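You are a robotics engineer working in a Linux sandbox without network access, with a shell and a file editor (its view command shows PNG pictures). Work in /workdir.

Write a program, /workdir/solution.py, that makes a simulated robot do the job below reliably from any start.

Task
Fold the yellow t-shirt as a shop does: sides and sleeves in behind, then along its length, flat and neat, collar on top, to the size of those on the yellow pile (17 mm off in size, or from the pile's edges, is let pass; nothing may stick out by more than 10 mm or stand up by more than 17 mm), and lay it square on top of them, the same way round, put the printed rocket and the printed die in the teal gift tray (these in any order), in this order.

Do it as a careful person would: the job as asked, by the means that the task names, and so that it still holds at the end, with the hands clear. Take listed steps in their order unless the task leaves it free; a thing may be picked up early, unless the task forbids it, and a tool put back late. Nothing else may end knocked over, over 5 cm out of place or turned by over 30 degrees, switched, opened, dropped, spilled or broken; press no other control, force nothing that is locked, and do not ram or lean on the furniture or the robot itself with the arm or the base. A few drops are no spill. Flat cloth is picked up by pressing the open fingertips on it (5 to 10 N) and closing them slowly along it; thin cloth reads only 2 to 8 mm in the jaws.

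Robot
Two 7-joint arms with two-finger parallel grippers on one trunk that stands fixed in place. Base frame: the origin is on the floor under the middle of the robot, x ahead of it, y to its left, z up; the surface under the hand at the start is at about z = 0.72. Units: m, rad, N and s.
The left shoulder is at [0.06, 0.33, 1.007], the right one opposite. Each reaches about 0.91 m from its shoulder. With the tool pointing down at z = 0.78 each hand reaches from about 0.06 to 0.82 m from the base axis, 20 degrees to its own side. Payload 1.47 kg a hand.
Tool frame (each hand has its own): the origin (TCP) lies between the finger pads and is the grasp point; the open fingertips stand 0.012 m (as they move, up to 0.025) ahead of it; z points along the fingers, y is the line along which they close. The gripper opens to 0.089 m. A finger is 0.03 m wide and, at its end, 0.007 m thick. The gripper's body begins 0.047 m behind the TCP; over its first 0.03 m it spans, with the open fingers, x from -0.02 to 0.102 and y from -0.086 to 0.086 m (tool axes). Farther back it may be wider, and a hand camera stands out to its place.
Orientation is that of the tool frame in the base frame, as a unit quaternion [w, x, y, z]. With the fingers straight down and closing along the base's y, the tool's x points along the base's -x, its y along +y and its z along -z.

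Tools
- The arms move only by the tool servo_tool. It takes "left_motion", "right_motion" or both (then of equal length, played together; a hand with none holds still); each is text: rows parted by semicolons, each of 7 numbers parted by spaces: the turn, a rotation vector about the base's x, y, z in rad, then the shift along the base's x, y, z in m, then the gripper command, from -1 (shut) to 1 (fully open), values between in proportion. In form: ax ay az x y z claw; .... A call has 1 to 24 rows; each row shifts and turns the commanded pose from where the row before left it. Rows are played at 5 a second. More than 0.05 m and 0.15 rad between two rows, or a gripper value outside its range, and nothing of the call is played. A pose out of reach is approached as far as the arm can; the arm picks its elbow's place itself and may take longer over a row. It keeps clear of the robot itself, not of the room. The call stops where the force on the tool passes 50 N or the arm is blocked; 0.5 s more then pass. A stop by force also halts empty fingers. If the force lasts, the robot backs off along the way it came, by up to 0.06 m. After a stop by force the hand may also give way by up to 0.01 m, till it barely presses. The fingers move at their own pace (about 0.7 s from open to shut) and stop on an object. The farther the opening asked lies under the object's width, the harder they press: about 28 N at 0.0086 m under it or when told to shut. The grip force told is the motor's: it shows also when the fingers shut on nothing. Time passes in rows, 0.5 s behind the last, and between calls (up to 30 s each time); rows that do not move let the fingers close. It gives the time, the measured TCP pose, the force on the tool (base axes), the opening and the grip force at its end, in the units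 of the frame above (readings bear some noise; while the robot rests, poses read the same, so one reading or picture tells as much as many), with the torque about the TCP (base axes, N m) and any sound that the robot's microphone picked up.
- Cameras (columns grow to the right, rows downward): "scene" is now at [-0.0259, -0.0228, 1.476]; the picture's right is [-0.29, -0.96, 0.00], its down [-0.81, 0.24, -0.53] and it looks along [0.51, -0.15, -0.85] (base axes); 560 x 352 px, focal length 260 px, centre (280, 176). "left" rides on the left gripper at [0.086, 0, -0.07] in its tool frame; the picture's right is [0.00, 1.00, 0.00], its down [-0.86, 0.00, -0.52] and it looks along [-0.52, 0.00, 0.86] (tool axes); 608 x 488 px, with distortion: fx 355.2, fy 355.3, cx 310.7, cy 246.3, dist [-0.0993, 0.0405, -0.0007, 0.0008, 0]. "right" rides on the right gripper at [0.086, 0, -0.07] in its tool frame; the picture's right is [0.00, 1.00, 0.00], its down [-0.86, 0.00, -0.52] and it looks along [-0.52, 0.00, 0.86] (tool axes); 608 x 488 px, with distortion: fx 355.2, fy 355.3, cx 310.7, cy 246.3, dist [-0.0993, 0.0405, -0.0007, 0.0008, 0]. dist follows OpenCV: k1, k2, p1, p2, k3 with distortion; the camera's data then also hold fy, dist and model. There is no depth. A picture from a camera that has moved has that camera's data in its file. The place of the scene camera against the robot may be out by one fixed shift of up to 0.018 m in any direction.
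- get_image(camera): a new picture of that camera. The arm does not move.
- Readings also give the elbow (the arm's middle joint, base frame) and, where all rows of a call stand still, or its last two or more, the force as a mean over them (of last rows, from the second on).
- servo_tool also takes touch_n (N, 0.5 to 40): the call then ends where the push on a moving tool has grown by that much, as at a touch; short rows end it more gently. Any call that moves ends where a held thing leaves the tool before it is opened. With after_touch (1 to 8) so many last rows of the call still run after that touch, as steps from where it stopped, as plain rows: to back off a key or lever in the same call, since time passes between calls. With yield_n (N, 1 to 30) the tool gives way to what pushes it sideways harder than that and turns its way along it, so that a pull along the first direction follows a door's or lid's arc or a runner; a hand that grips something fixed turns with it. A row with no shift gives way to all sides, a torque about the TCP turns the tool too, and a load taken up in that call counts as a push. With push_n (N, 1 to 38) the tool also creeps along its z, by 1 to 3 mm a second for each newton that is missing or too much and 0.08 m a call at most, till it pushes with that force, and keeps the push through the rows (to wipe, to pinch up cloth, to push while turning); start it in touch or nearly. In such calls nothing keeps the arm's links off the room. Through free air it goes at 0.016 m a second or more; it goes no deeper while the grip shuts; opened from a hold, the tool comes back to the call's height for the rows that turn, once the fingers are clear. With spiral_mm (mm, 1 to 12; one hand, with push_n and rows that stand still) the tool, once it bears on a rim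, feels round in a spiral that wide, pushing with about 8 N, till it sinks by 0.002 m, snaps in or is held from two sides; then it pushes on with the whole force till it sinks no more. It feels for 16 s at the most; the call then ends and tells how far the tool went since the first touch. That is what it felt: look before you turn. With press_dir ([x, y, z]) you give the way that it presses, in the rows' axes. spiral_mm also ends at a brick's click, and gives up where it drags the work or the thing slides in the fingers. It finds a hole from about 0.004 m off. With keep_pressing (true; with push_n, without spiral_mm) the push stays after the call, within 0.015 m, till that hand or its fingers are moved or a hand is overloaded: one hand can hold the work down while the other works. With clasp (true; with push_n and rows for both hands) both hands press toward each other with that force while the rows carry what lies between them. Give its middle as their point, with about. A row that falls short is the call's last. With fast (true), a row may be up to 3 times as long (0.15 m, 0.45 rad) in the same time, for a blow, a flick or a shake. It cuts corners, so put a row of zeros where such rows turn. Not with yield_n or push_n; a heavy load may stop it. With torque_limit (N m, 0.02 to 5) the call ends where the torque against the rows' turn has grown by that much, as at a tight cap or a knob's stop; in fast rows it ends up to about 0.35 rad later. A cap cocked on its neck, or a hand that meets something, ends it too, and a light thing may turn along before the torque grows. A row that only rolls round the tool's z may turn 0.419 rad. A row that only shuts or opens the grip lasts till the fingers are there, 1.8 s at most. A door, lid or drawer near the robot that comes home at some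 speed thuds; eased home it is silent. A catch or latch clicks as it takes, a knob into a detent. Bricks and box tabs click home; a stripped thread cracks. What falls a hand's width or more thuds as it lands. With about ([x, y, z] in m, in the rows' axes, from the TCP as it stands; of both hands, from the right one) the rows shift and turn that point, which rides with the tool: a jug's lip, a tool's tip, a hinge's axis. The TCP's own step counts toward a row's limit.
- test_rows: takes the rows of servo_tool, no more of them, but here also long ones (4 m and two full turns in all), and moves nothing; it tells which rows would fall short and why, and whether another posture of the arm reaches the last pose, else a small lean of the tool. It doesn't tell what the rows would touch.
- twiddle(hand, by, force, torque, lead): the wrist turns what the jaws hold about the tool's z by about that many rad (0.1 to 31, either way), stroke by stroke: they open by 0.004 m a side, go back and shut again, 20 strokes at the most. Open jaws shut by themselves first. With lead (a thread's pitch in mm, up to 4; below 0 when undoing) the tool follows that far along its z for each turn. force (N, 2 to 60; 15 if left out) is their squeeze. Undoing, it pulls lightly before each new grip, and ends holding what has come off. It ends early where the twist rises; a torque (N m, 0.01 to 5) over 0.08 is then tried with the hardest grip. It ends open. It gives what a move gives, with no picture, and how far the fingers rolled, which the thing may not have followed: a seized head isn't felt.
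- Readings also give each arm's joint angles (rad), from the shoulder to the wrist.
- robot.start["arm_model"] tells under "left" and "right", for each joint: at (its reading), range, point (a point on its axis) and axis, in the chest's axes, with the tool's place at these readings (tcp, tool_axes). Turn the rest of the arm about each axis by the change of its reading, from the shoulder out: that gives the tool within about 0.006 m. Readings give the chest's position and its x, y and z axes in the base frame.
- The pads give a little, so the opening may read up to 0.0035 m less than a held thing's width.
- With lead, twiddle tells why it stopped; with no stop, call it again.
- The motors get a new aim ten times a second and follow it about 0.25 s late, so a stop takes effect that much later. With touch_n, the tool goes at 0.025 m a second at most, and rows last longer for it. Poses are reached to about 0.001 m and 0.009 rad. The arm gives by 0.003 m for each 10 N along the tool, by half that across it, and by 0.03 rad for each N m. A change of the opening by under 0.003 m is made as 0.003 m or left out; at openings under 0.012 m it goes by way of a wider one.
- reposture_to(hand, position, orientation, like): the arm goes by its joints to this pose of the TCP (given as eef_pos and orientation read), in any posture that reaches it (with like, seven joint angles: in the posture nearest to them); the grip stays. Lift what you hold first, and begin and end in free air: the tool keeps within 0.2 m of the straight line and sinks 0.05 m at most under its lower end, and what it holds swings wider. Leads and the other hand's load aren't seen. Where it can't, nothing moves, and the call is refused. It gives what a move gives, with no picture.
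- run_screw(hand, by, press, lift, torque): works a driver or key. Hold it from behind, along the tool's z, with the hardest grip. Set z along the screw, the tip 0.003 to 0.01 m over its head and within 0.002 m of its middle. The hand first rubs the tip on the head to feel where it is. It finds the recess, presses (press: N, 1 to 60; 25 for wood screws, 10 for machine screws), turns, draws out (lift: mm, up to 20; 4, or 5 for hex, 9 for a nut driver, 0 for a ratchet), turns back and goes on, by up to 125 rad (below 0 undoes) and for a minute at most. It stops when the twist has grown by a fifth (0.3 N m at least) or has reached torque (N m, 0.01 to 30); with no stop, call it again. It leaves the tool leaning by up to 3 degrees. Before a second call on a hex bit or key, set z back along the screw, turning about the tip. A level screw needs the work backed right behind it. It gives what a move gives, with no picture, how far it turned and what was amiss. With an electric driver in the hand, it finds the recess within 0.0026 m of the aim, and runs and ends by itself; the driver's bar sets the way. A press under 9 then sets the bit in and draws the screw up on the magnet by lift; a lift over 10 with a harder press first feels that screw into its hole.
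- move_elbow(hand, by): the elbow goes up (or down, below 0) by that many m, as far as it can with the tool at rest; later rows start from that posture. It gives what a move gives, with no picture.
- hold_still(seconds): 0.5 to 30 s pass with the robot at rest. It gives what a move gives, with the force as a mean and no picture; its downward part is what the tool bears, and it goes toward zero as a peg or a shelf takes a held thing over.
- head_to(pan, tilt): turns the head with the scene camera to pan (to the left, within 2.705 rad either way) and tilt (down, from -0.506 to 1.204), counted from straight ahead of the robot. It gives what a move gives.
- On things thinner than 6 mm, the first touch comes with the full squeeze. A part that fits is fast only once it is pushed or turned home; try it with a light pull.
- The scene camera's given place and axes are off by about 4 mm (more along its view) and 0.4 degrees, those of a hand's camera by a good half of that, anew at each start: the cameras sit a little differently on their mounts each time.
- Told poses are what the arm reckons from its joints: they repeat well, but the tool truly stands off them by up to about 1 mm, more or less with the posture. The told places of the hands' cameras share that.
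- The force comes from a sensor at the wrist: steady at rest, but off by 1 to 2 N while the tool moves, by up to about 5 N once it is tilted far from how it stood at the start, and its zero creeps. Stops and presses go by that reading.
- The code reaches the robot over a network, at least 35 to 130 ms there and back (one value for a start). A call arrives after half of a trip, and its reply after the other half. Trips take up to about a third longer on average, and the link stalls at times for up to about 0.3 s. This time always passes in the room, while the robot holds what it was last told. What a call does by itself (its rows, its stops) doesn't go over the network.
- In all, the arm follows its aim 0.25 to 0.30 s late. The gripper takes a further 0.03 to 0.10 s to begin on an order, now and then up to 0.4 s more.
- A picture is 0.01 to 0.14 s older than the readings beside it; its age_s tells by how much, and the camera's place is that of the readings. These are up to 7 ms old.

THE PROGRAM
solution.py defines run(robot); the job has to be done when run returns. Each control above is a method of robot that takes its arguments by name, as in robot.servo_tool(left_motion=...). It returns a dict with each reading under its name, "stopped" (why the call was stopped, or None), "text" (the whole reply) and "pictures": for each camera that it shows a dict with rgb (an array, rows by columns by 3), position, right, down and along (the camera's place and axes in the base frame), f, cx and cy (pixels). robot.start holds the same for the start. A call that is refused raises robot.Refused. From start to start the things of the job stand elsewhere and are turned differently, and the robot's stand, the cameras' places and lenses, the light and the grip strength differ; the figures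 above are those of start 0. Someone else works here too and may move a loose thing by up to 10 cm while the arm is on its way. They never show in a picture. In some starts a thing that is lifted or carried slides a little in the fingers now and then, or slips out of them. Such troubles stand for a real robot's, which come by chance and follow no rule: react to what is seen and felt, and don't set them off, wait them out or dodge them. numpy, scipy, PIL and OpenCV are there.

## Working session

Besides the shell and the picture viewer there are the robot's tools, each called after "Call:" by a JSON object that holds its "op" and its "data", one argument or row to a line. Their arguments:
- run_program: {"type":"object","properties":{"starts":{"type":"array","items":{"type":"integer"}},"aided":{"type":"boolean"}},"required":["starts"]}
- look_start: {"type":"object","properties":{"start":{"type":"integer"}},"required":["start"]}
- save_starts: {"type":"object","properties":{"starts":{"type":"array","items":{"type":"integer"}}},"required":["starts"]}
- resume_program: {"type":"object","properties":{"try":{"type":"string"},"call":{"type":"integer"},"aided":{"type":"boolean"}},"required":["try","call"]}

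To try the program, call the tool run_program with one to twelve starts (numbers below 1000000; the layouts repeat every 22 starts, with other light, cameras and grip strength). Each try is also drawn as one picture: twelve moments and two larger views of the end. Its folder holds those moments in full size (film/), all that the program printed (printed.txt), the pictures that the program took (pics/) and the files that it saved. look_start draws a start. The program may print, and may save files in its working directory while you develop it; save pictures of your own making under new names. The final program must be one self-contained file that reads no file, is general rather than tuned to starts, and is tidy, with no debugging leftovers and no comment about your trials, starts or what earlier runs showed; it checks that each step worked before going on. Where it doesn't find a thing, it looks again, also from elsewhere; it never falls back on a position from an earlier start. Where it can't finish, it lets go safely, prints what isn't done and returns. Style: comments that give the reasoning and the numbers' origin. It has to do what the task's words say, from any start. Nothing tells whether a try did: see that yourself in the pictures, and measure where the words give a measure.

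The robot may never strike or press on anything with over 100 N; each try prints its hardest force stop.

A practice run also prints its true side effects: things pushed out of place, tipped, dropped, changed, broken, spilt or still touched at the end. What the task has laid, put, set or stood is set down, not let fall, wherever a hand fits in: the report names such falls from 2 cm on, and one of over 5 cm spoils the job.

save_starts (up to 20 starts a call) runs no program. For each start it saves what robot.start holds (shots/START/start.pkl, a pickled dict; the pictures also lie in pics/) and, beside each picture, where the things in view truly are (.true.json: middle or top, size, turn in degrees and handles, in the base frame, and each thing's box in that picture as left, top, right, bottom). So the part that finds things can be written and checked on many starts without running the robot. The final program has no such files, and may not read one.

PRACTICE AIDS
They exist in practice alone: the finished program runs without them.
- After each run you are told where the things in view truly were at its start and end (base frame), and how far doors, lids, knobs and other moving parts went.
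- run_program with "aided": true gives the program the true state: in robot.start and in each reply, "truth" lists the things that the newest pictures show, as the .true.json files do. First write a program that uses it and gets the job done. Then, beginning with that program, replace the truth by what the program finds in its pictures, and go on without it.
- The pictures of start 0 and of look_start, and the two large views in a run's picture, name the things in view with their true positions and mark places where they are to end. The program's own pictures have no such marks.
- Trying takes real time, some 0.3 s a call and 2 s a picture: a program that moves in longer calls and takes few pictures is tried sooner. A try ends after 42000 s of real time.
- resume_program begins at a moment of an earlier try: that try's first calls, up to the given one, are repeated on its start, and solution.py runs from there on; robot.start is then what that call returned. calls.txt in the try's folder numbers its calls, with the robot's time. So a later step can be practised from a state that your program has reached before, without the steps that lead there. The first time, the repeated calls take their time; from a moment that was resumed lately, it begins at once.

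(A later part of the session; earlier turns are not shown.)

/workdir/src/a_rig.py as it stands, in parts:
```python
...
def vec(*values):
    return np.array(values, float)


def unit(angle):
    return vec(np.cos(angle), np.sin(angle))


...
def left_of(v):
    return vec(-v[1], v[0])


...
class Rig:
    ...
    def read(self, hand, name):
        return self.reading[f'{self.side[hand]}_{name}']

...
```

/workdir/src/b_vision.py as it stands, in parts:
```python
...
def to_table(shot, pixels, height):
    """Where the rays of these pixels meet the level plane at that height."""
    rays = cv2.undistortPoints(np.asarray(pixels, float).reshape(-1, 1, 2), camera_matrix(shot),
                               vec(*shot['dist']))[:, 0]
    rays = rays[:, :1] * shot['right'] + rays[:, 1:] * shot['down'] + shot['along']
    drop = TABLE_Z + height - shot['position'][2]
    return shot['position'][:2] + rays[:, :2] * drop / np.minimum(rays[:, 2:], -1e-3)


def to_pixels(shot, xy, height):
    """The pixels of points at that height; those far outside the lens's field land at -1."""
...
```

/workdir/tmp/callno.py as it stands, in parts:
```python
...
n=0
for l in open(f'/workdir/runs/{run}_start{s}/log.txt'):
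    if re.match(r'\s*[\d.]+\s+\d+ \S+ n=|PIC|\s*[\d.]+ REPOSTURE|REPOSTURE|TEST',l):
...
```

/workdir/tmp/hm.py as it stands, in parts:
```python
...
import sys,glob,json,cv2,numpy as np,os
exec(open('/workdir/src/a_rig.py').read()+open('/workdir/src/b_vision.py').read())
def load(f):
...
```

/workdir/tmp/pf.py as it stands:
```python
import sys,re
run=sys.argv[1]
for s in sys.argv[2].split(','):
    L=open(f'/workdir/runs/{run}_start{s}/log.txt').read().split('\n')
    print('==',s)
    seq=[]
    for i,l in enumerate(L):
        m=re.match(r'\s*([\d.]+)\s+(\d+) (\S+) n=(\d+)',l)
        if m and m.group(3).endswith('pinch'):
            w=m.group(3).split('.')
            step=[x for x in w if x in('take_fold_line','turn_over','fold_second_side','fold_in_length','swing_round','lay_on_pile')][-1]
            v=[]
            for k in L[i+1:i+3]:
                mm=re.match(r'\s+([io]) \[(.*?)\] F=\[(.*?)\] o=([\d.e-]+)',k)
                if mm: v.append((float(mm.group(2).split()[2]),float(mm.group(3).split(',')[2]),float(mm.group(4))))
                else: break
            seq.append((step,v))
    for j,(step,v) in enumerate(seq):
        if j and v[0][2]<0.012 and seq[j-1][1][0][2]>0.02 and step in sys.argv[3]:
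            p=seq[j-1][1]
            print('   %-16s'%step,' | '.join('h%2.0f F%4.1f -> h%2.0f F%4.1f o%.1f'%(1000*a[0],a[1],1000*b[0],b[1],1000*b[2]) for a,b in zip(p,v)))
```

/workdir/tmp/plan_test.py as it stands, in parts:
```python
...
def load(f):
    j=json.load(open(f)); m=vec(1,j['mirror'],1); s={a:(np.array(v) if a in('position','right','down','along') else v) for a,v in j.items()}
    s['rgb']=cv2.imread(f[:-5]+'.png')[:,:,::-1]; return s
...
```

Call:
{"op": "run_program", "data": {
  "starts": [1,27,56,8,37,2,28,54,20,38,47,4],
  "aided": true
}}

```text
start 1: the program ran to its end; ended at 430 s after 248 calls; force stops 0; side effects: none; picture: runs/017_start1/film.png
truly, at the start (base frame, m): yellow t-shirt middle [0.563, -0.206, 0.722], its own corners (two of the hem, then the upper outer ends) [[0.33, -0.041, 0.722], [0.333, -0.374, 0.722], [0.68, -0.457, 0.723], [0.676, 0.047, 0.723]], the middle of its top edge [0.766, -0.204, 0.722], 100% lying open; printed rocket middle [0.331, 0.102, 0.751], turned -175.0 degrees; teal gift tray top [0.494, 0.213, 0.724], turned -99.0 degrees; printed die middle [0.455, 0.04, 0.734], turned -179.0 degrees; teal gift tray middle [0.494, 0.213, 0.735], turned -99.0 degrees
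truly, at the end (base frame, m): yellow t-shirt middle [0.499, -0.574, 0.778], its own corners (two of the hem, then the upper outer ends) [[0.616, -0.563, 0.767], [0.495, -0.57, 0.764], [0.532, -0.538, 0.784], [0.52, -0.637, 0.767]], the middle of its top edge [0.604, -0.604, 0.763], 24% lying open; printed rocket middle [0.522, 0.207, 0.755], turned -155.0 degrees; teal gift tray top [0.494, 0.213, 0.724], turned -99.0 degrees; printed die middle [0.462, 0.219, 0.738], turned 171.0 degrees; teal gift tray middle [0.494, 0.213, 0.735], turned -99.0 degrees; folded yellow t-shirt middle [0.516, -0.604, 0.751], turned -91.0 degrees; folded yellow t-shirt middle [0.522, -0.606, 0.73], turned -92.0 degrees

start 27: the program ran to its end; ended at 417 s after 252 calls; force stops 0; side effects: none; picture: runs/017_start27/film.png
truly, at the start (base frame, m): yellow t-shirt middle [0.537, -0.181, 0.722], its own corners (two of the hem, then the upper outer ends) [[0.291, -0.037, 0.722], [0.322, -0.369, 0.722], [0.675, -0.422, 0.723], [0.627, 0.081, 0.723]], the middle of its top edge [0.739, -0.162, 0.722], 100% lying open; printed rocket middle [0.473, 0.209, 0.751], turned -41.0 degrees; teal gift tray top [0.662, 0.137, 0.724], turned -101.0 degrees; printed die middle [0.307, 0.114, 0.734], turned 125.0 degrees; teal gift tray middle [0.662, 0.137, 0.735], turned -101.0 degrees
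truly, at the end (base frame, m): yellow t-shirt middle [0.404, -0.56, 0.778], its own corners (two of the hem, then the upper outer ends) [[0.527, -0.559, 0.763], [0.36, -0.493, 0.741], [0.424, -0.528, 0.789], [0.423, -0.632, 0.767]], the middle of its top edge [0.512, -0.595, 0.763], 25% lying open; printed rocket middle [0.699, 0.131, 0.755], turned -20.0 degrees; teal gift tray top [0.662, 0.137, 0.724], turned -101.0 degrees; printed die middle [0.633, 0.144, 0.738], turned 169.0 degrees; teal gift tray middle [0.662, 0.137, 0.735], turned -101.0 degrees; folded yellow t-shirt middle [0.432, -0.591, 0.751], turned -94.0 degrees; folded yellow t-shirt middle [0.434, -0.598, 0.73], turned -96.0 degrees

start 56: the program ran to its end; ended at 464 s after 247 calls; force stops 0; side effects: none; picture: runs/017_start56/film.png
truly, at the start (base frame, m): yellow t-shirt middle [0.56, -0.203, 0.722], its own corners (two of the hem, then the upper outer ends) [[0.328, -0.038, 0.722], [0.33, -0.37, 0.722], [0.676, -0.454, 0.723], [0.673, 0.05, 0.723]], the middle of its top edge [0.763, -0.202, 0.722], 100% lying open; printed rocket middle [0.335, 0.222, 0.751], turned -73.0 degrees; teal gift tray top [0.562, 0.192, 0.724], turned -11.0 degrees; printed die middle [0.322, 0.041, 0.734], turned -133.0 degrees; teal gift tray middle [0.562, 0.192, 0.735], turned -11.0 degrees; folded yellow t-shirt middle [0.469, -0.629, 0.751], turned -101.0 degrees; folded yellow t-shirt middle [0.479, -0.631, 0.73], turned -103.0 degrees
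truly, at the end (base frame, m): yellow t-shirt middle [0.461, -0.626, 0.772], its own corners (two of the hem, then the upper outer ends) [[0.574, -0.613, 0.771], [0.564, -0.684, 0.777], [0.493, -0.579, 0.771], [0.466, -0.685, 0.775]], the middle of its top edge [0.56, -0.651, 0.77], 27% lying open; printed rocket middle [0.565, 0.221, 0.755], turned -144.0 degrees; teal gift tray top [0.562, 0.192, 0.724], turned -11.0 degrees; printed die middle [0.555, 0.159, 0.738], turned 169.0 degrees; teal gift tray middle [0.562, 0.192, 0.735], turned -11.0 degrees; folded yellow t-shirt middle [0.461, -0.633, 0.751], turned -101.0 degrees; folded yellow t-shirt middle [0.467, -0.641, 0.73], turned -102.0 degrees

start 8: the program ran to its end; ended at 415 s after 255 calls; force stops 0; side effects: none; picture: runs/017_start8/film.png
truly, at the start (base frame, m): yellow t-shirt middle [0.53, -0.197, 0.722], its own corners (two of the hem, then the upper outer ends) [[0.296, -0.034, 0.722], [0.302, -0.367, 0.722], [0.649, -0.447, 0.723], [0.64, 0.058, 0.723]], the middle of its top edge [0.733, -0.193, 0.722], 100% lying open; printed rocket middle [0.318, 0.176, 0.751], turned -70.0 degrees; teal gift tray top [0.574, 0.207, 0.724], turned -32.0 degrees; printed die middle [0.459, 0.081, 0.734], turned -177.0 degrees; teal gift tray middle [0.574, 0.207, 0.735], turned -32.0 degrees
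truly, at the end (base frame, m): yellow t-shirt middle [0.52, -0.607, 0.774], its own corners (two of the hem, then the upper outer ends) [[0.64, -0.621, 0.78], [0.599, -0.672, 0.772], [0.559, -0.562, 0.774], [0.52, -0.671, 0.777]], the middle of its top edge [0.607, -0.654, 0.771], 25% lying open; printed rocket middle [0.583, 0.229, 0.736], turned -30.0 degrees; teal gift tray top [0.574, 0.208, 0.724], turned -32.0 degrees; printed die middle [0.556, 0.181, 0.738], turned -122.0 degrees; folded yellow t-shirt middle [0.519, -0.619, 0.751], turned -112.0 degrees; folded yellow t-shirt middle [0.523, -0.62, 0.73], turned -113.0 degrees; teal gift tray middle [0.574, 0.208, 0.735], turned -32.0 degrees
Not done: the die was not found

start 37: the program ran to its end; ended at 348 s after 212 calls; force stops 0; side effects: none; picture: runs/017_start37/film.png
truly, at the start (base frame, m): yellow t-shirt middle [0.561, -0.203, 0.722], its own corners (two of the hem, then the upper outer ends) [[0.328, -0.038, 0.722], [0.331, -0.371, 0.722], [0.678, -0.454, 0.723], [0.674, 0.05, 0.723]], the middle of its top edge [0.764, -0.201, 0.722], 100% lying open; printed rocket middle [0.349, 0.229, 0.751], turned -115.0 degrees; teal gift tray top [0.654, 0.193, 0.724], turned -121.0 degrees; printed die middle [0.375, 0.08, 0.734], turned 12.0 degrees; teal gift tray middle [0.654, 0.193, 0.735], turned -121.0 degrees
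truly, at the end (base frame, m): yellow t-shirt middle [0.524, -0.607, 0.772], its own corners (two of the hem, then the upper outer ends) [[0.609, -0.534, 0.769], [0.627, -0.595, 0.771], [0.517, -0.558, 0.771], [0.572, -0.639, 0.775]], the middle of its top edge [0.619, -0.563, 0.769], 28% lying open; printed rocket middle [0.68, 0.175, 0.755], turned -117.0 degrees; teal gift tray top [0.654, 0.193, 0.724], turned -121.0 degrees; printed die middle [0.628, 0.211, 0.738], turned 58.0 degrees; teal gift tray middle [0.654, 0.193, 0.735], turned -121.0 degrees; folded yellow t-shirt middle [0.53, -0.613, 0.751], turned -65.0 degrees; folded yellow t-shirt middle [0.537, -0.613, 0.73], turned -67.0 degrees

start 2: the program ran to its end; ended at 395 s after 215 calls; force stops 0; side effects: none; picture: runs/017_start2/film.png
truly, at the start (base frame, m): yellow t-shirt middle [0.59, 0.104, 0.722], its own corners (two of the hem, then the upper outer ends) [[0.821, -0.063, 0.722], [0.822, 0.27, 0.722], [0.476, 0.356, 0.723], [0.475, -0.148, 0.723]], the middle of its top edge [0.387, 0.104, 0.722], 100% lying open; printed rocket middle [0.675, -0.381, 0.751], turned -133.0 degrees; teal gift tray top [0.494, -0.249, 0.724], turned 72.0 degrees; printed die middle [0.7, -0.171, 0.734], turned 22.0 degrees; teal gift tray middle [0.494, -0.249, 0.735], turned 72.0 degrees
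truly, at the end (base frame, m): yellow t-shirt middle [0.723, 0.486, 0.773], its own corners (two of the hem, then the upper outer ends) [[0.649, 0.415, 0.766], [0.622, 0.464, 0.77], [0.703, 0.437, 0.77], [0.671, 0.519, 0.781]], the middle of its top edge [0.633, 0.424, 0.763], 27% lying open; printed rocket middle [0.46, -0.242, 0.755], turned -151.0 degrees; teal gift tray top [0.494, -0.249, 0.724], turned 72.0 degrees; printed die middle [0.524, -0.259, 0.738], turned -18.0 degrees; teal gift tray middle [0.494, -0.249, 0.735], turned 72.0 degrees; folded yellow t-shirt middle [0.716, 0.488, 0.751], turned 121.0 degrees; folded yellow t-shirt middle [0.715, 0.49, 0.73], turned 120.0 degrees

start 28: the program ran to its end; ended at 418 s after 235 calls; force stops 0; side effects: none; picture: runs/017_start28/film.png
truly, at the start (base frame, m): yellow t-shirt middle [0.623, 0.179, 0.722], its own corners (two of the hem, then the upper outer ends) [[0.866, 0.031, 0.722], [0.841, 0.363, 0.722], [0.49, 0.422, 0.723], [0.528, -0.081, 0.723]], the middle of its top edge [0.421, 0.164, 0.722], 100% lying open; printed rocket middle [0.764, -0.256, 0.751], turned 96.0 degrees; teal gift tray top [0.617, -0.214, 0.724], turned 92.0 degrees; printed die middle [0.634, -0.071, 0.734], turned 148.0 degrees
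truly, at the end (base frame, m): yellow t-shirt middle [0.557, 0.629, 0.773], its own corners (two of the hem, then the upper outer ends) [[0.46, 0.6, 0.769], [0.46, 0.664, 0.77], [0.519, 0.684, 0.774], [0.525, 0.681, 0.785]], the middle of its top edge [0.448, 0.622, 0.763], 28% lying open; printed rocket middle [0.585, -0.212, 0.755], turned 99.0 degrees; teal gift tray top [0.617, -0.214, 0.724], turned 92.0 degrees; printed die middle [0.65, -0.214, 0.738], turned 92.0 degrees; teal gift tray middle [0.617, -0.214, 0.735], turned 92.0 degrees; folded yellow t-shirt middle [0.55, 0.634, 0.751], turned 91.0 degrees; folded yellow t-shirt middle [0.543, 0.634, 0.73], turned 90.0 degrees

start 54: the program ran to its end; ended at 446 s after 251 calls; force stops 0; side effects: od tray is still touched; picture: runs/017_start54/film.png
truly, at the start (base frame, m): yellow t-shirt middle [0.593, 0.288, 0.722], its own corners (two of the hem, then the upper outer ends) [[0.831, 0.131, 0.722], [0.818, 0.463, 0.722], [0.468, 0.535, 0.723], [0.488, 0.031, 0.723]], the middle of its top edge [0.39, 0.28, 0.722], 100% lying open; printed rocket middle [0.735, -0.144, 0.751], turned 174.0 degrees; teal gift tray top [0.571, -0.075, 0.724], turned 79.0 degrees; printed die middle [0.716, 0.028, 0.734], turned -107.0 degrees; folded yellow t-shirt middle [0.467, 0.715, 0.751], turned 110.0 degrees; folded yellow t-shirt middle [0.458, 0.705, 0.73], turned 107.0 degrees
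truly, at the end (base frame, m): yellow t-shirt middle [0.476, 0.719, 0.772], its own corners (two of the hem, then the upper outer ends) [[0.383, 0.652, 0.766], [0.372, 0.712, 0.77], [0.438, 0.66, 0.77], [0.447, 0.776, 0.781]], the middle of its top edge [0.368, 0.689, 0.768], 27% lying open; printed rocket middle [0.757, -0.17, 0.751], turned -169.0 degrees; teal gift tray top [0.678, -0.119, 0.724], turned 37.0 degrees; printed die middle [0.716, 0.028, 0.734], turned -107.0 degrees; teal gift tray middle [0.678, -0.119, 0.735], turned 37.0 degrees
Not done: the rocket and the die are not both in the tray

start 20: the program ran to its end; ended at 396 s after 214 calls; force stops 0; side effects: none; picture: runs/017_start20/film.png
truly, at the start (base frame, m): yellow t-shirt middle [0.628, 0.146, 0.722], its own corners (two of the hem, then the upper outer ends) [[0.853, -0.028, 0.722], [0.865, 0.304, 0.722], [0.522, 0.402, 0.723], [0.504, -0.102, 0.723]], the middle of its top edge [0.425, 0.153, 0.722], 100% lying open; printed rocket middle [0.699, -0.322, 0.751], turned -139.0 degrees; teal gift tray top [0.502, -0.225, 0.724], turned 81.0 degrees; printed die middle [0.756, -0.187, 0.734], turned -45.0 degrees
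truly, at the end (base frame, m): yellow t-shirt middle [0.659, 0.592, 0.773], its own corners (two of the hem, then the upper outer ends) [[0.576, 0.543, 0.776], [0.552, 0.612, 0.768], [0.635, 0.538, 0.77], [0.608, 0.64, 0.778]], the middle of its top edge [0.554, 0.567, 0.763], 28% lying open; printed rocket middle [0.467, -0.222, 0.755], turned -147.0 degrees; teal gift tray top [0.502, -0.225, 0.724], turned 81.0 degrees; printed die middle [0.532, -0.229, 0.738], turned -99.0 degrees; teal gift tray middle [0.502, -0.225, 0.735], turned 81.0 degrees; folded yellow t-shirt middle [0.656, 0.591, 0.751], turned 101.0 degrees; folded yellow t-shirt middle [0.651, 0.584, 0.73], turned 100.0 degrees

start 38: the program ran to its end; ended at 376 s after 214 calls; force stops 0; side effects: none; picture: runs/017_start38/film.png
truly, at the start (base frame, m): yellow t-shirt middle [0.679, 0.131, 0.722], its own corners (two of the hem, then the upper outer ends) [[0.914, -0.031, 0.722], [0.907, 0.302, 0.722], [0.559, 0.381, 0.723], [0.569, -0.124, 0.723]], the middle of its top edge [0.476, 0.127, 0.722], 100% lying open; printed rocket middle [0.711, -0.183, 0.751], turned 158.0 degrees; teal gift tray top [0.588, -0.238, 0.724], turned 94.0 degrees; printed die middle [0.744, -0.108, 0.734], turned -54.0 degrees; teal gift tray middle [0.588, -0.238, 0.735], turned 94.0 degrees
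truly, at the end (base frame, m): yellow t-shirt middle [0.644, 0.558, 0.773], its own corners (two of the hem, then the upper outer ends) [[0.545, 0.563, 0.77], [0.57, 0.636, 0.773], [0.617, 0.61, 0.769], [0.625, 0.623, 0.779]], the middle of its top edge [0.535, 0.595, 0.763], 29% lying open; printed rocket middle [0.552, -0.236, 0.755], turned 133.0 degrees; teal gift tray top [0.588, -0.238, 0.724], turned 94.0 degrees; printed die middle [0.619, -0.235, 0.738], turned -86.0 degrees; teal gift tray middle [0.588, -0.238, 0.735], turned 94.0 degrees; folded yellow t-shirt middle [0.638, 0.566, 0.73], turned 69.0 degrees

start 47: the program ran to its end; ended at 428 s after 242 calls; force stops 0; side effects: none; picture: runs/017_start47/film.png
truly, at the start (base frame, m): yellow t-shirt middle [0.54, 0.139, 0.722], its own corners (two of the hem, then the upper outer ends) [[0.77, -0.03, 0.722], [0.773, 0.303, 0.722], [0.428, 0.393, 0.723], [0.423, -0.112, 0.723]], the middle of its top edge [0.337, 0.141, 0.722], 100% lying open; printed rocket middle [0.793, -0.246, 0.751], turned 92.0 degrees; teal gift tray top [0.579, -0.3, 0.724], turned -163.0 degrees; printed die middle [0.727, -0.091, 0.734], turned -22.0 degrees; teal gift tray middle [0.579, -0.3, 0.735], turned -163.0 degrees
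truly, at the end (base frame, m): yellow t-shirt middle [0.741, 0.575, 0.773], its own corners (two of the hem, then the upper outer ends) [[0.641, 0.557, 0.767], [0.65, 0.607, 0.773], [0.726, 0.642, 0.77], [0.719, 0.634, 0.786]], the middle of its top edge [0.632, 0.602, 0.767], 28% lying open; printed rocket middle [0.594, -0.327, 0.755], turned 20.0 degrees; teal gift tray top [0.579, -0.3, 0.724], turned -163.0 degrees; printed die middle [0.57, -0.269, 0.738], turned -73.0 degrees; teal gift tray middle [0.579, -0.3, 0.735], turned -163.0 degrees; folded yellow t-shirt middle [0.736, 0.581, 0.751], turned 85.0 degrees; folded yellow t-shirt middle [0.733, 0.587, 0.73], turned 83.0 degrees

start 4: the program ran to its end; ended at 394 s after 206 calls; force stops 0; side effects: none; picture: runs/017_start4/film.png
truly, at the start (base frame, m): yellow t-shirt middle [0.607, 0.274, 0.722], its own corners (two of the hem, then the upper outer ends) [[0.848, 0.121, 0.722], [0.828, 0.454, 0.722], [0.477, 0.518, 0.723], [0.508, 0.015, 0.723]], the middle of its top edge [0.404, 0.261, 0.722], 100% lying open; printed rocket middle [0.648, -0.04, 0.751], turned 0.0 degrees; teal gift tray top [0.53, -0.119, 0.724], turned 11.0 degrees; printed die middle [0.669, 0.046, 0.734], turned -153.0 degrees; teal gift tray middle [0.53, -0.119, 0.735], turned 11.0 degrees
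truly, at the end (base frame, m): yellow t-shirt middle [0.612, 0.705, 0.773], its own corners (two of the hem, then the upper outer ends) [[0.531, 0.662, 0.77], [0.512, 0.715, 0.768], [0.544, 0.7, 0.767], [0.575, 0.748, 0.785]], the middle of its top edge [0.503, 0.68, 0.763], 28% lying open; printed rocket middle [0.537, -0.148, 0.755], turned 71.0 degrees; teal gift tray top [0.53, -0.119, 0.724], turned 11.0 degrees; printed die middle [0.669, 0.046, 0.734], turned -153.0 degrees; teal gift tray middle [0.53, -0.119, 0.735], turned 11.0 degrees
Not done: the rocket was not found
```

```bash
cd /workdir; cp src/c_steps.py tmp/c_steps_r017.py; for s in 1 27 56 8 37 2 28 54 20 38 47 4; do echo "== $s V$((s/22%3))"; grep -E "^(PACKAGE|BEHIND)" runs/017_start$s/log.txt | cut -c1-130; grep -E "^PIC.*(press_test|onto_pile-see_pile|stereo)" runs/017_start$s/log.txt | sed -E "s/PIC p([0-9]+)_.*-([a-z_]+) .*\('yellow t', \[[^]]*\], None, ([0-9.]+)\).*/\2 \3/" | cut -c1-20 | tr '\n' ' '; echo; done; python3 tmp/pf.py 017 1,27,56,8,37,2,28,54,20,38,47,4 fold_in_length,lay_on_pile
```

```text
== 1 V0
PACKAGE [ 0.399 -0.14 ] 94.7933897972107 (0.23319510741032037, 0.19060333976065974) fill 0.9131887371157956
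PACKAGE [ 0.67  -0.184] -2.746505737304678 (0.23866938497145762, 0.18630517366566285) fill 0.9032039173127315
PACKAGE [ 0.669 -0.184] -2.7921829223633208 (0.23854349029745991, 0.18592414759236411) fill 0.9054407048140608
BEHIND [0.0, 0.0] [0.0056, 0.0019]
see_pile 0.756 see_pile 0.813 stereo 0.813 stereo 0.813 press_test 0.802 press_test 0.802 see_pile 0.802 
== 27 V1
PACKAGE [ 0.451 -0.076] 89.21949005126953 (0.2294485668609734, 0.18936254425118398) fill 0.8970891163654745
PACKAGE [ 0.596 -0.101] -6.056358337402344 (0.23365547585737761, 0.18844558995494512) fill 0.8843336272742065
PACKAGE [ 0.596 -0.102] -5.875869750976573 (0.23370788927230868, 0.18848128696702757) fill 0.8877010506352419
BEHIND [0.0, 0.0] [0.0051, 0.0015]
see_pile 0.764 see_pile 0.809 stereo 0.809 stereo 0.809 press_test 0.803 press_test 0.802 see_pile 0.802 
== 56 V2
PACKAGE [ 0.388 -0.126] 105.91044902801514 (0.22670836321372592, 0.1897184391763438) fill 0.9021725527257063
PACKAGE [ 0.679 -0.164] -5.930740356445299 (0.230875525234713, 0.18911909579526662) fill 0.9021498875059465
PACKAGE [ 0.678 -0.165] -6.269248962402371 (0.230983586095047, 0.1885195029571843) fill 0.9023804943307132
BEHIND [0.0, 0.0] [0.0061, 0.0068]
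see_pile 0.757 see_pile 0.797 stereo 0.797 stereo 0.797 press_test 0.793 see_pile 0.793 
== 8 V0
PACKAGE [ 0.418 -0.095] 97.4879298210144 (0.22744795860961742, 0.1822382997445567) fill 0.907870496043314
PACKAGE [ 0.622 -0.103] 5.18446159362793 (0.2277419473354576, 0.18023869695151096) fill 0.9188810733954892
PACKAGE [ 0.623 -0.103] 5.0401763916015625 (0.22867539049238156, 0.1810731788945005) fill 0.9151047902077286
BEHIND [0.0, 0.0] [0.0072, 0.0049]
see_pile 0.757 see_pile 0.803 stereo 0.803 stereo 0.803 press_test 0.793 see_pile 0.793 
== 37 V1
PACKAGE [ 0.434 -0.088] 93.86644315719604 (0.2308536199249178, 0.19225619246390352) fill 0.9066708813810129
PACKAGE [ 0.632 -0.101] 10.191781997680664 (0.232775463313037, 0.19479466293747663) fill 0.8987163538647446
PACKAGE [ 0.633 -0.101] 8.923020362854004 (0.23503692379132324, 0.19234160121579014) fill 0.9014037623067739
BEHIND [0.0, 0.0] [0.0064, 0.0053]
see_pile 0.757 see_pile 0.797 stereo 0.797 stereo 0.797 press_test 0.795 press_test 0.793 see_pile 0.793 
== 2 V0
PACKAGE [ 0.356 -0.09 ] 105.96861171722412 (0.2274822186804929, 0.18759174193507466) fill 0.9247643489199052
PACKAGE [ 0.584 -0.039] 3.951958179473876 (0.23067320998294571, 0.18560278674979805) fill 0.9040702514462343
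PACKAGE [ 0.583 -0.039] 3.9663667678833012 (0.2306221543697522, 0.18567530349643616) fill 0.9034433307482478
BEHIND [0.0, 0.0] [0.006, 0.0065]
see_pile 0.755 see_pile 0.795 stereo 0.795 stereo 0.795 press_test 0.792 see_pile 0.792 
== 28 V1
PACKAGE [ 0.394 -0.084] 100.46785068511963 (0.22168642300743263, 0.19156520327259147) fill 0.9226604662148246
PACKAGE [ 0.647 -0.108] 0.021979924291372303 (0.22049583851177146, 0.1879480302008589) fill 0.9276307947545801
PACKAGE [ 0.648 -0.108] 0.05421721190214157 (0.21979112565682046, 0.1878648857963191) fill 0.9294634137294431
BEHIND [0.0, 0.0] [0.0061, 0.0051]
see_pile 0.758 see_pile 0.795 stereo 0.795 stereo 0.795 press_test 0.795 see_pile 0.795 
== 54 V2
PACKAGE [ 0.383 -0.107] 100.5290060043335 (0.21662579619120811, 0.18834493653214585) fill 0.9041006994026874
PACKAGE [ 0.558 -0.038] 22.26589012145996 (0.21629652364310642, 0.1913784785724901) fill 0.8720792497817145
PACKAGE [ 0.559 -0.037] 22.64117813110352 (0.21604000882510288, 0.19065582605888168) fill 0.8764320373615612
BEHIND [0.0, 0.0] [0.005, 0.0059]
see_pile 0.761 see_pile 0.8 stereo 0.8 stereo 0.8 press_test 0.792 see_pile 0.792 
== 20 V0
PACKAGE [ 0.38  -0.098] 99.41064357757568 (0.20956379945104264, 0.18518197149794985) fill 0.9005407622715537
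PACKAGE [ 0.615 -0.069] -0.8726501464843955 (0.2072989332506464, 0.1873664417135698) fill 0.8760103795059804
PACKAGE [ 0.615 -0.069] -1.1356506347656323 (0.20769355757353414, 0.1878292944451031) fill 0.8742048300560374
BEHIND [0.0, 0.0] [0.0065, 0.0059]
see_pile 0.771 see_pile 0.795 stereo 0.795 stereo 0.795 press_test 0.794 see_pile 0.794 
== 38 V1
PACKAGE [ 0.393 -0.086] 100.43695449829102 (0.22317717063805048, 0.1882674574923448) fill 0.9230863303755786
PACKAGE [ 0.612 -0.041] -3.2650756835937735 (0.22491174211771947, 0.1875664038277937) fill 0.8978369239245406
PACKAGE [ 0.613 -0.041] -3.4088134765625266 (0.22444175123847887, 0.1874878267067102) fill 0.8994930309405458
BEHIND [0.0, 0.0] [0.0065, 0.0053]
see_pile 0.757 see_pile 0.795 stereo 0.795 stereo 0.795 press_test 0.794 see_pile 0.794 
== 47 V2
PACKAGE [ 0.388 -0.09 ] 101.05173015594482 (0.22479861973607207, 0.1845714680418689) fill 0.9108157118912256
PACKAGE [ 0.611 -0.048] -3.123802185058609 (0.2211884031435527, 0.18525126854634977) fill 0.9079466002813013
PACKAGE [ 0.61  -0.048] -2.766578674316421 (0.22149621814239084, 0.1853367866830783) fill 0.9073504483355845
BEHIND [0.0, 0.0] [0.0061, 0.0068]
see_pile 0.761 see_pile 0.797 stereo 0.797 stereo 0.797 press_test 0.795 press_test 0.797 see_pile 0.797 
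== 4 V0
PACKAGE [ 0.361 -0.198] 104.1419095993042 (0.2238758136818834, 0.18138924881180377) fill 0.8719909778149818
PACKAGE [ 0.685 -0.194] 6.0581583976745605 (0.22121334659436032, 0.1796042789856937) fill 0.9091611422639042
PACKAGE [ 0.685 -0.194] 5.817285537719727 (0.22059987483545118, 0.17922093320960947) fill 0.9135769522888608
BEHIND [0.0, 0.0] [0.006, 0.0052]
see_pile 0.771 see_pile 0.796 stereo 0.796 stereo 0.796 press_test 0.796 see_pile 0.796 
== 1
   fold_in_length   h 5 F 9.4 -> h 5 F 5.1 o3.1 | h 4 F 7.0 -> h 4 F 5.8 o3.7
   lay_on_pile      h 4 F 5.0 -> h 9 F 7.5 o5.9
   lay_on_pile      h 4 F 4.6 -> h 9 F 6.8 o2.8
   lay_on_pile      h 4 F 4.6 -> h 9 F 6.7 o3.7
   lay_on_pile      h 0 F 6.1 -> h 8 F 7.4 o3.1
== 27
   fold_in_length   h 5 F 9.8 -> h 4 F 4.7 o3.3 | h 4 F 6.4 -> h 4 F 6.3 o3.3
   fold_in_length   h 4 F 8.8 -> h 3 F 4.8 o2.4
   fold_in_length   h 4 F 5.8 -> h 3 F 3.6 o2.4
   lay_on_pile      h 3 F 5.1 -> h 7 F 6.3 o6.3
   lay_on_pile      h 1 F 4.7 -> h 8 F 7.4 o5.7
   lay_on_pile      h 4 F 5.3 -> h 7 F 6.5 o6.0
   lay_on_pile      h 3 F 4.7 -> h 7 F 6.8 o2.4
   lay_on_pile      h 0 F 4.5 -> h 6 F 6.9 o1.5
== 56
   fold_in_length   h 5 F 8.2 -> h 5 F 5.8 o4.7 | h 5 F 5.5 -> h 5 F 5.5 o5.0
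   lay_on_pile      h 5 F 4.4 -> h 9 F 7.8 o6.5
   lay_on_pile      h 4 F 4.3 -> h 8 F 7.6 o4.3
   lay_on_pile      h 2 F 4.2 -> h 9 F 7.0 o7.6
== 8
   fold_in_length   h 5 F 8.1 -> h 5 F 6.4 o4.0 | h 4 F 6.5 -> h 5 F 5.3 o4.0
   lay_on_pile      h 4 F 5.2 -> h 8 F 6.9 o7.2
   lay_on_pile      h 2 F 4.8 -> h 8 F 6.6 o4.3
   lay_on_pile      h-0 F 4.8 -> h 8 F 8.1 o7.9
   lay_on_pile      h 4 F 4.6 -> h 8 F 7.2 o0.0
   lay_on_pile      h 2 F 5.5 -> h 8 F 8.0 o5.2
   lay_on_pile      h 0 F 5.2 -> h 7 F 7.3 o5.6
== 37
   fold_in_length   h 5 F 8.8 -> h 5 F 5.6 o3.9 | h 5 F 6.0 -> h 5 F 6.2 o3.6
   lay_on_pile      h 4 F 4.8 -> h 8 F 6.4 o7.6
   lay_on_pile      h 2 F 5.4 -> h 7 F 7.0 o6.4
   lay_on_pile      h 5 F 4.7 -> h 8 F 6.9 o7.6
   lay_on_pile      h 3 F 4.9 -> h 8 F 7.7 o6.4
== 2
   fold_in_length   h 3 F 9.1 -> h 4 F 4.5 o6.0 | h 3 F 5.0 -> h 6 F 6.1 o6.0
   lay_on_pile      h 4 F 4.6 -> h10 F 8.4 o6.5
   lay_on_pile      h 4 F 4.2 -> h 8 F 6.7 o6.8
== 28
   fold_in_length   h 4 F 7.8 -> h 5 F 4.8 o6.1 | h 2 F 4.4 -> h 6 F 7.7 o4.7
   lay_on_pile      h 4 F 4.9 -> h 8 F 6.6 o6.5
   lay_on_pile      h 4 F 4.5 -> h 7 F 6.5 o7.2
   lay_on_pile      h 1 F 5.9 -> h 7 F 8.6 o6.1
== 54
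   fold_in_length   h 5 F 8.9 -> h 5 F 4.9 o5.0 | h 3 F 6.6 -> h 5 F 4.1 o7.3
   lay_on_pile      h 4 F 5.5 -> h 8 F 6.4 o6.3
   lay_on_pile      h 4 F 5.0 -> h 8 F 6.5 o6.3
== 20
   fold_in_length   h 4 F 9.3 -> h 6 F 4.7 o4.3 | h 3 F 4.3 -> h 5 F 4.4 o6.7
   lay_on_pile      h 3 F 5.2 -> h 7 F 6.5 o6.5
   lay_on_pile      h 3 F 5.0 -> h 8 F 7.1 o5.9
== 38
   fold_in_length   h 4 F 7.2 -> h 6 F 4.3 o6.7 | h 3 F 4.2 -> h 5 F 7.4 o5.3
   lay_on_pile      h 4 F 5.5 -> h 8 F 7.0 o4.7
   lay_on_pile      h 2 F 4.2 -> h 8 F 6.7 o6.5
   lay_on_pile      h 0 F 4.3 -> h 8 F 6.9 o6.7
   lay_on_pile      h 5 F 4.4 -> h 8 F 7.1 o6.0
== 47
   fold_in_length   h 4 F 6.9 -> h 6 F 6.9 o6.8 | h 3 F 6.6 -> h 5 F 6.3 o4.0
   fold_in_length   h 2 F 6.5 -> h 5 F 5.7 o3.6
   fold_in_length   h 1 F 6.3 -> h 5 F 5.8 o3.6
   lay_on_pile      h 4 F 4.8 -> h 8 F 6.7 o6.5
   lay_on_pile      h 3 F 5.4 -> h 7 F 6.3 o7.9
== 4
   fold_in_length   h 3 F 6.1 -> h 5 F 2.9 o5.2 | h 3 F 4.9 -> h 6 F 5.0 o6.8
   lay_on_pile      h 4 F 4.5 -> h 9 F 6.7 o6.8
   lay_on_pile      h 6 F 5.0 -> h10 F 7.0 o6.4
```

```bash
cd /workdir && python3 tmp/hm.py tmp/a.png 017 1,27,56,8,37,2,28,54,20,38,47,4 stereo
```

```text
(no output)
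```

View /workdir/tmp/a.png

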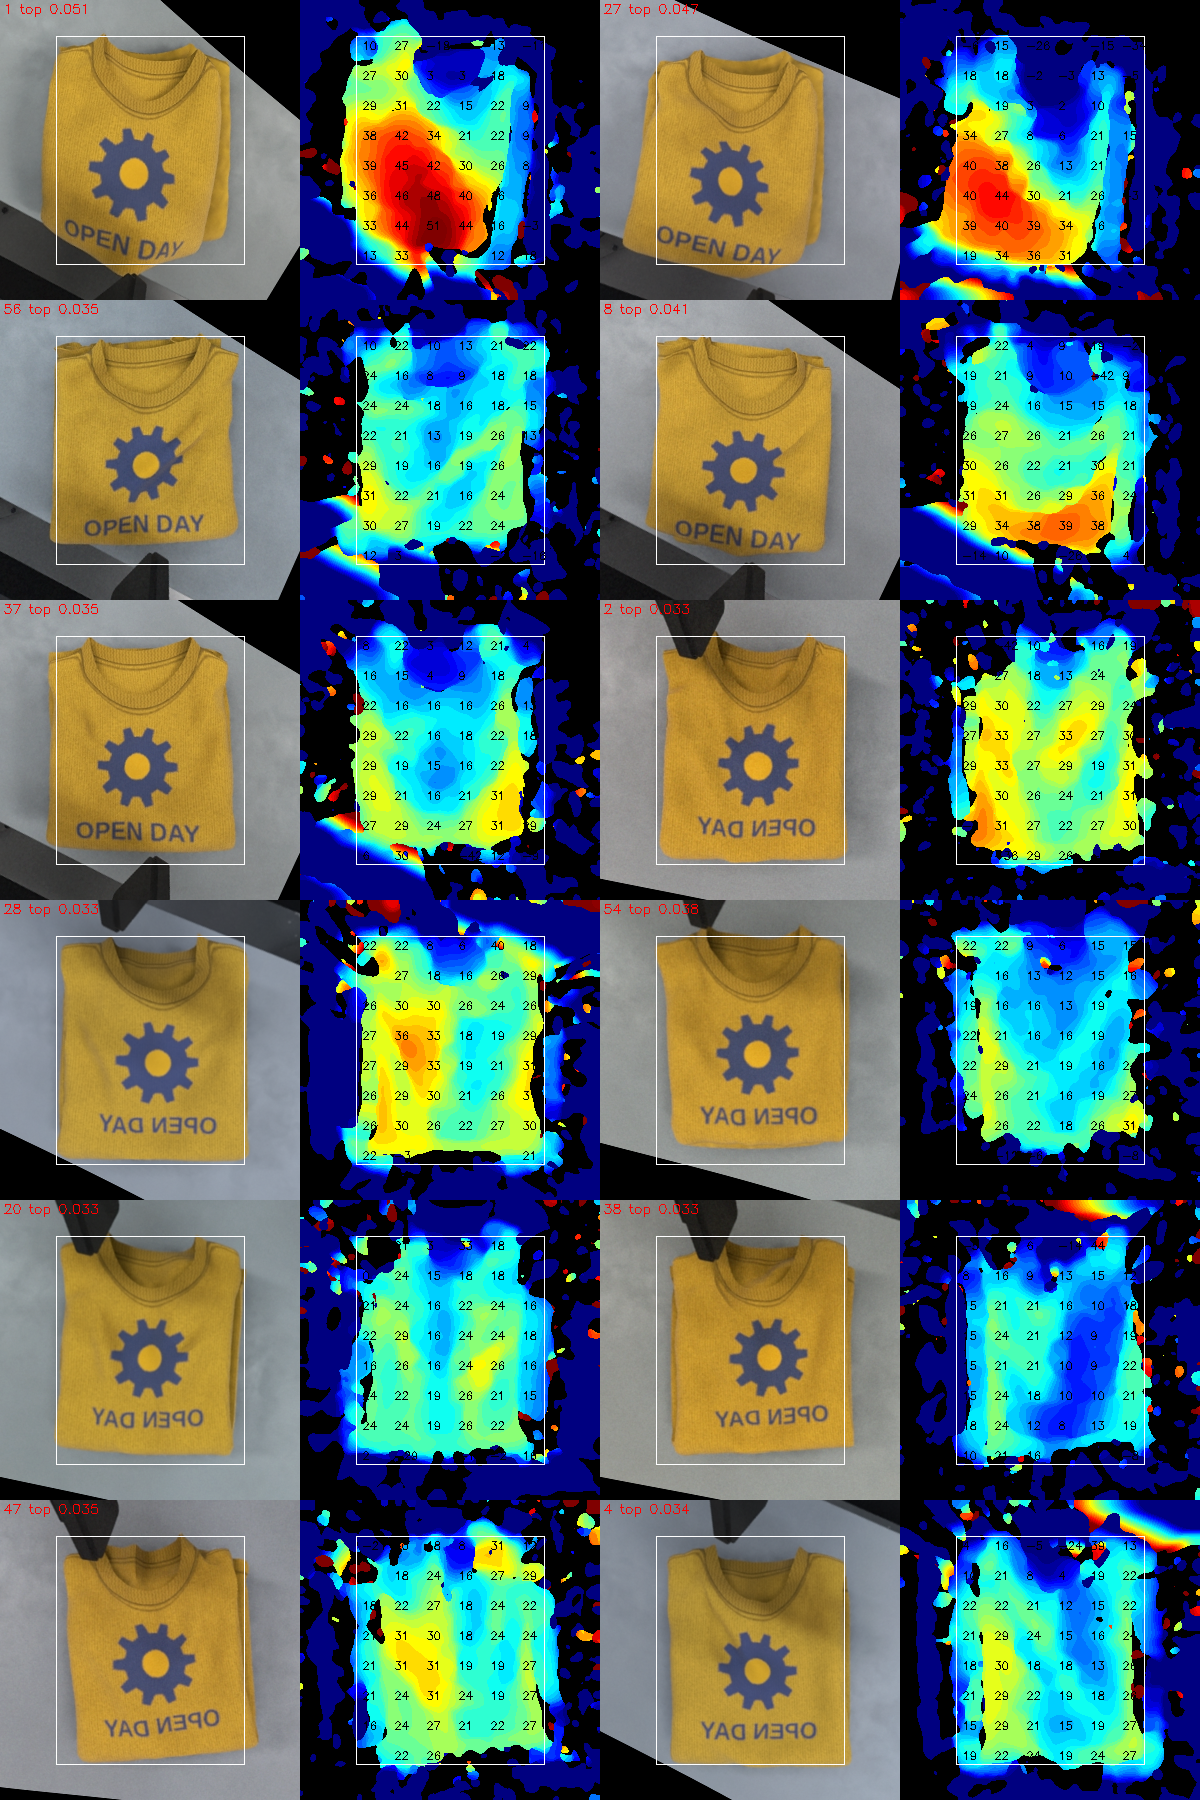

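```bash
cd /workdir; cat > tmp/fing.py <<'E'
"""fing.py out run starts pickey step : last picture `pickey` before the step's pinches, with the fingers drawn"""
import glob,cv2,numpy as np,json,re,sys
exec(open('/workdir/src/a_rig.py').read()+open('/workdir/src/b_vision.py').read())
out,run,starts,key,step=sys.argv[1:6]; tiles=[]
for s in starts.split(','):
    f=[f for f in sorted(glob.glob(f'/workdir/runs/{run}_start{s}/p*.png')) if key in f][0]
    d=json.load(open(f[:-4]+'.json')); m=vec(1,d['mirror'],1)
    shot={a:(np.array(v)*m if a in('position','right','down','along') else v) for a,v in d.items()}
    L=open(f'/workdir/runs/{run}_start{s}/log.txt').read().split('\n'); ps=[]
    for k,l in enumerate(L):
        if re.search(step+r'.pinch n=3',l):
            for j in (1,2):
                mm=re.match(r'\s+[io] \[(.*?)\].* o=([\d.]+)',L[k+j])
                if not mm: break
                ps.append((np.array(mm.group(1).split(),float),float(mm.group(2))))
    c=np.array([t for t in d['truth'] if t['name']=='yellow t-shirt'][0]['centre'][:2])*m[:2]; c=(c+np.mean([p[0][:2] for p in ps],0))/2; half=.125; px=400
    u=np.linspace(half,-half,px); g=np.stack([c[0]+u[:,None]+0*u[None],c[1]+u[None]+0*u[:,None]],-1)
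    im=cv2.remap(cv2.imread(f),to_pixels(shot,g,0.009),None,cv2.INTER_LINEAR)
    im=np.clip(im*(150/max(np.percentile(im,70),1)),0,255).astype(np.uint8)
    for p,o in ps:
        a=unit(p[3]); b=left_of(a)
        for sg in (1,-1):
            pts=np.array([p[:2]+a*.015*i+b*sg*(o/2+j*.007) for i,j in((1,0),(1,1),(-1,1),(-1,0))])
            pp=np.stack([(c[1]+half-pts[:,1]),(c[0]+half-pts[:,0])],1)/(2*half)*px
            cv2.polylines(im,[pp.astype(np.int32)],True,(0,0,255),1)
    cv2.putText(im,str(s),(5,20),0,.7,(0,0,255),2); tiles.append(im)
while len(tiles)%3: tiles.append(np.zeros_like(tiles[0]))
cv2.imwrite(out,np.vstack([np.hstack(tiles[i:i+3]) for i in range(0,len(tiles),3)]))
E
python3 tmp/fing.py tmp/a.png 017 1,27,56,8,37,2,28,54,20,38,47,4 lay_on_pile-see_package take_open_end; grep -h "OP3 outer" runs/017_start{1,27,56,8,37}/log.txt
```

```text
OP3 outer end [0.2662167639055512, 0.2757580370273028] nominal 0.27888067164046715 sides (0.2910598583515096, 0.47066625873837) hands 0.3874772285699823
OP3 outer end [0.15204322198157136, 0.1716929565595408] nominal 0.17860133128828523 sides (0.3719001261158203, 0.5453522109997501) hands 0.4656012055253492
OP3 outer end [0.2898038582711667, 0.2997460833827688] nominal 0.2935335042403176 sides (0.2693895473085113, 0.45222994313887416) hands 0.37312695750634833
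OP3 outer end [0.23071975204751158, 0.22769921901491438] nominal 0.23410927298366357 sides (0.32349517078451523, 0.5005300689699868) hands 0.4146949178328621
OP3 outer end [0.2128736985305005, 0.2219651512675075] nominal 0.22588156486486394 sides (0.33795256108757105, 0.5156218857973808) hands 0.43742077354296005
```

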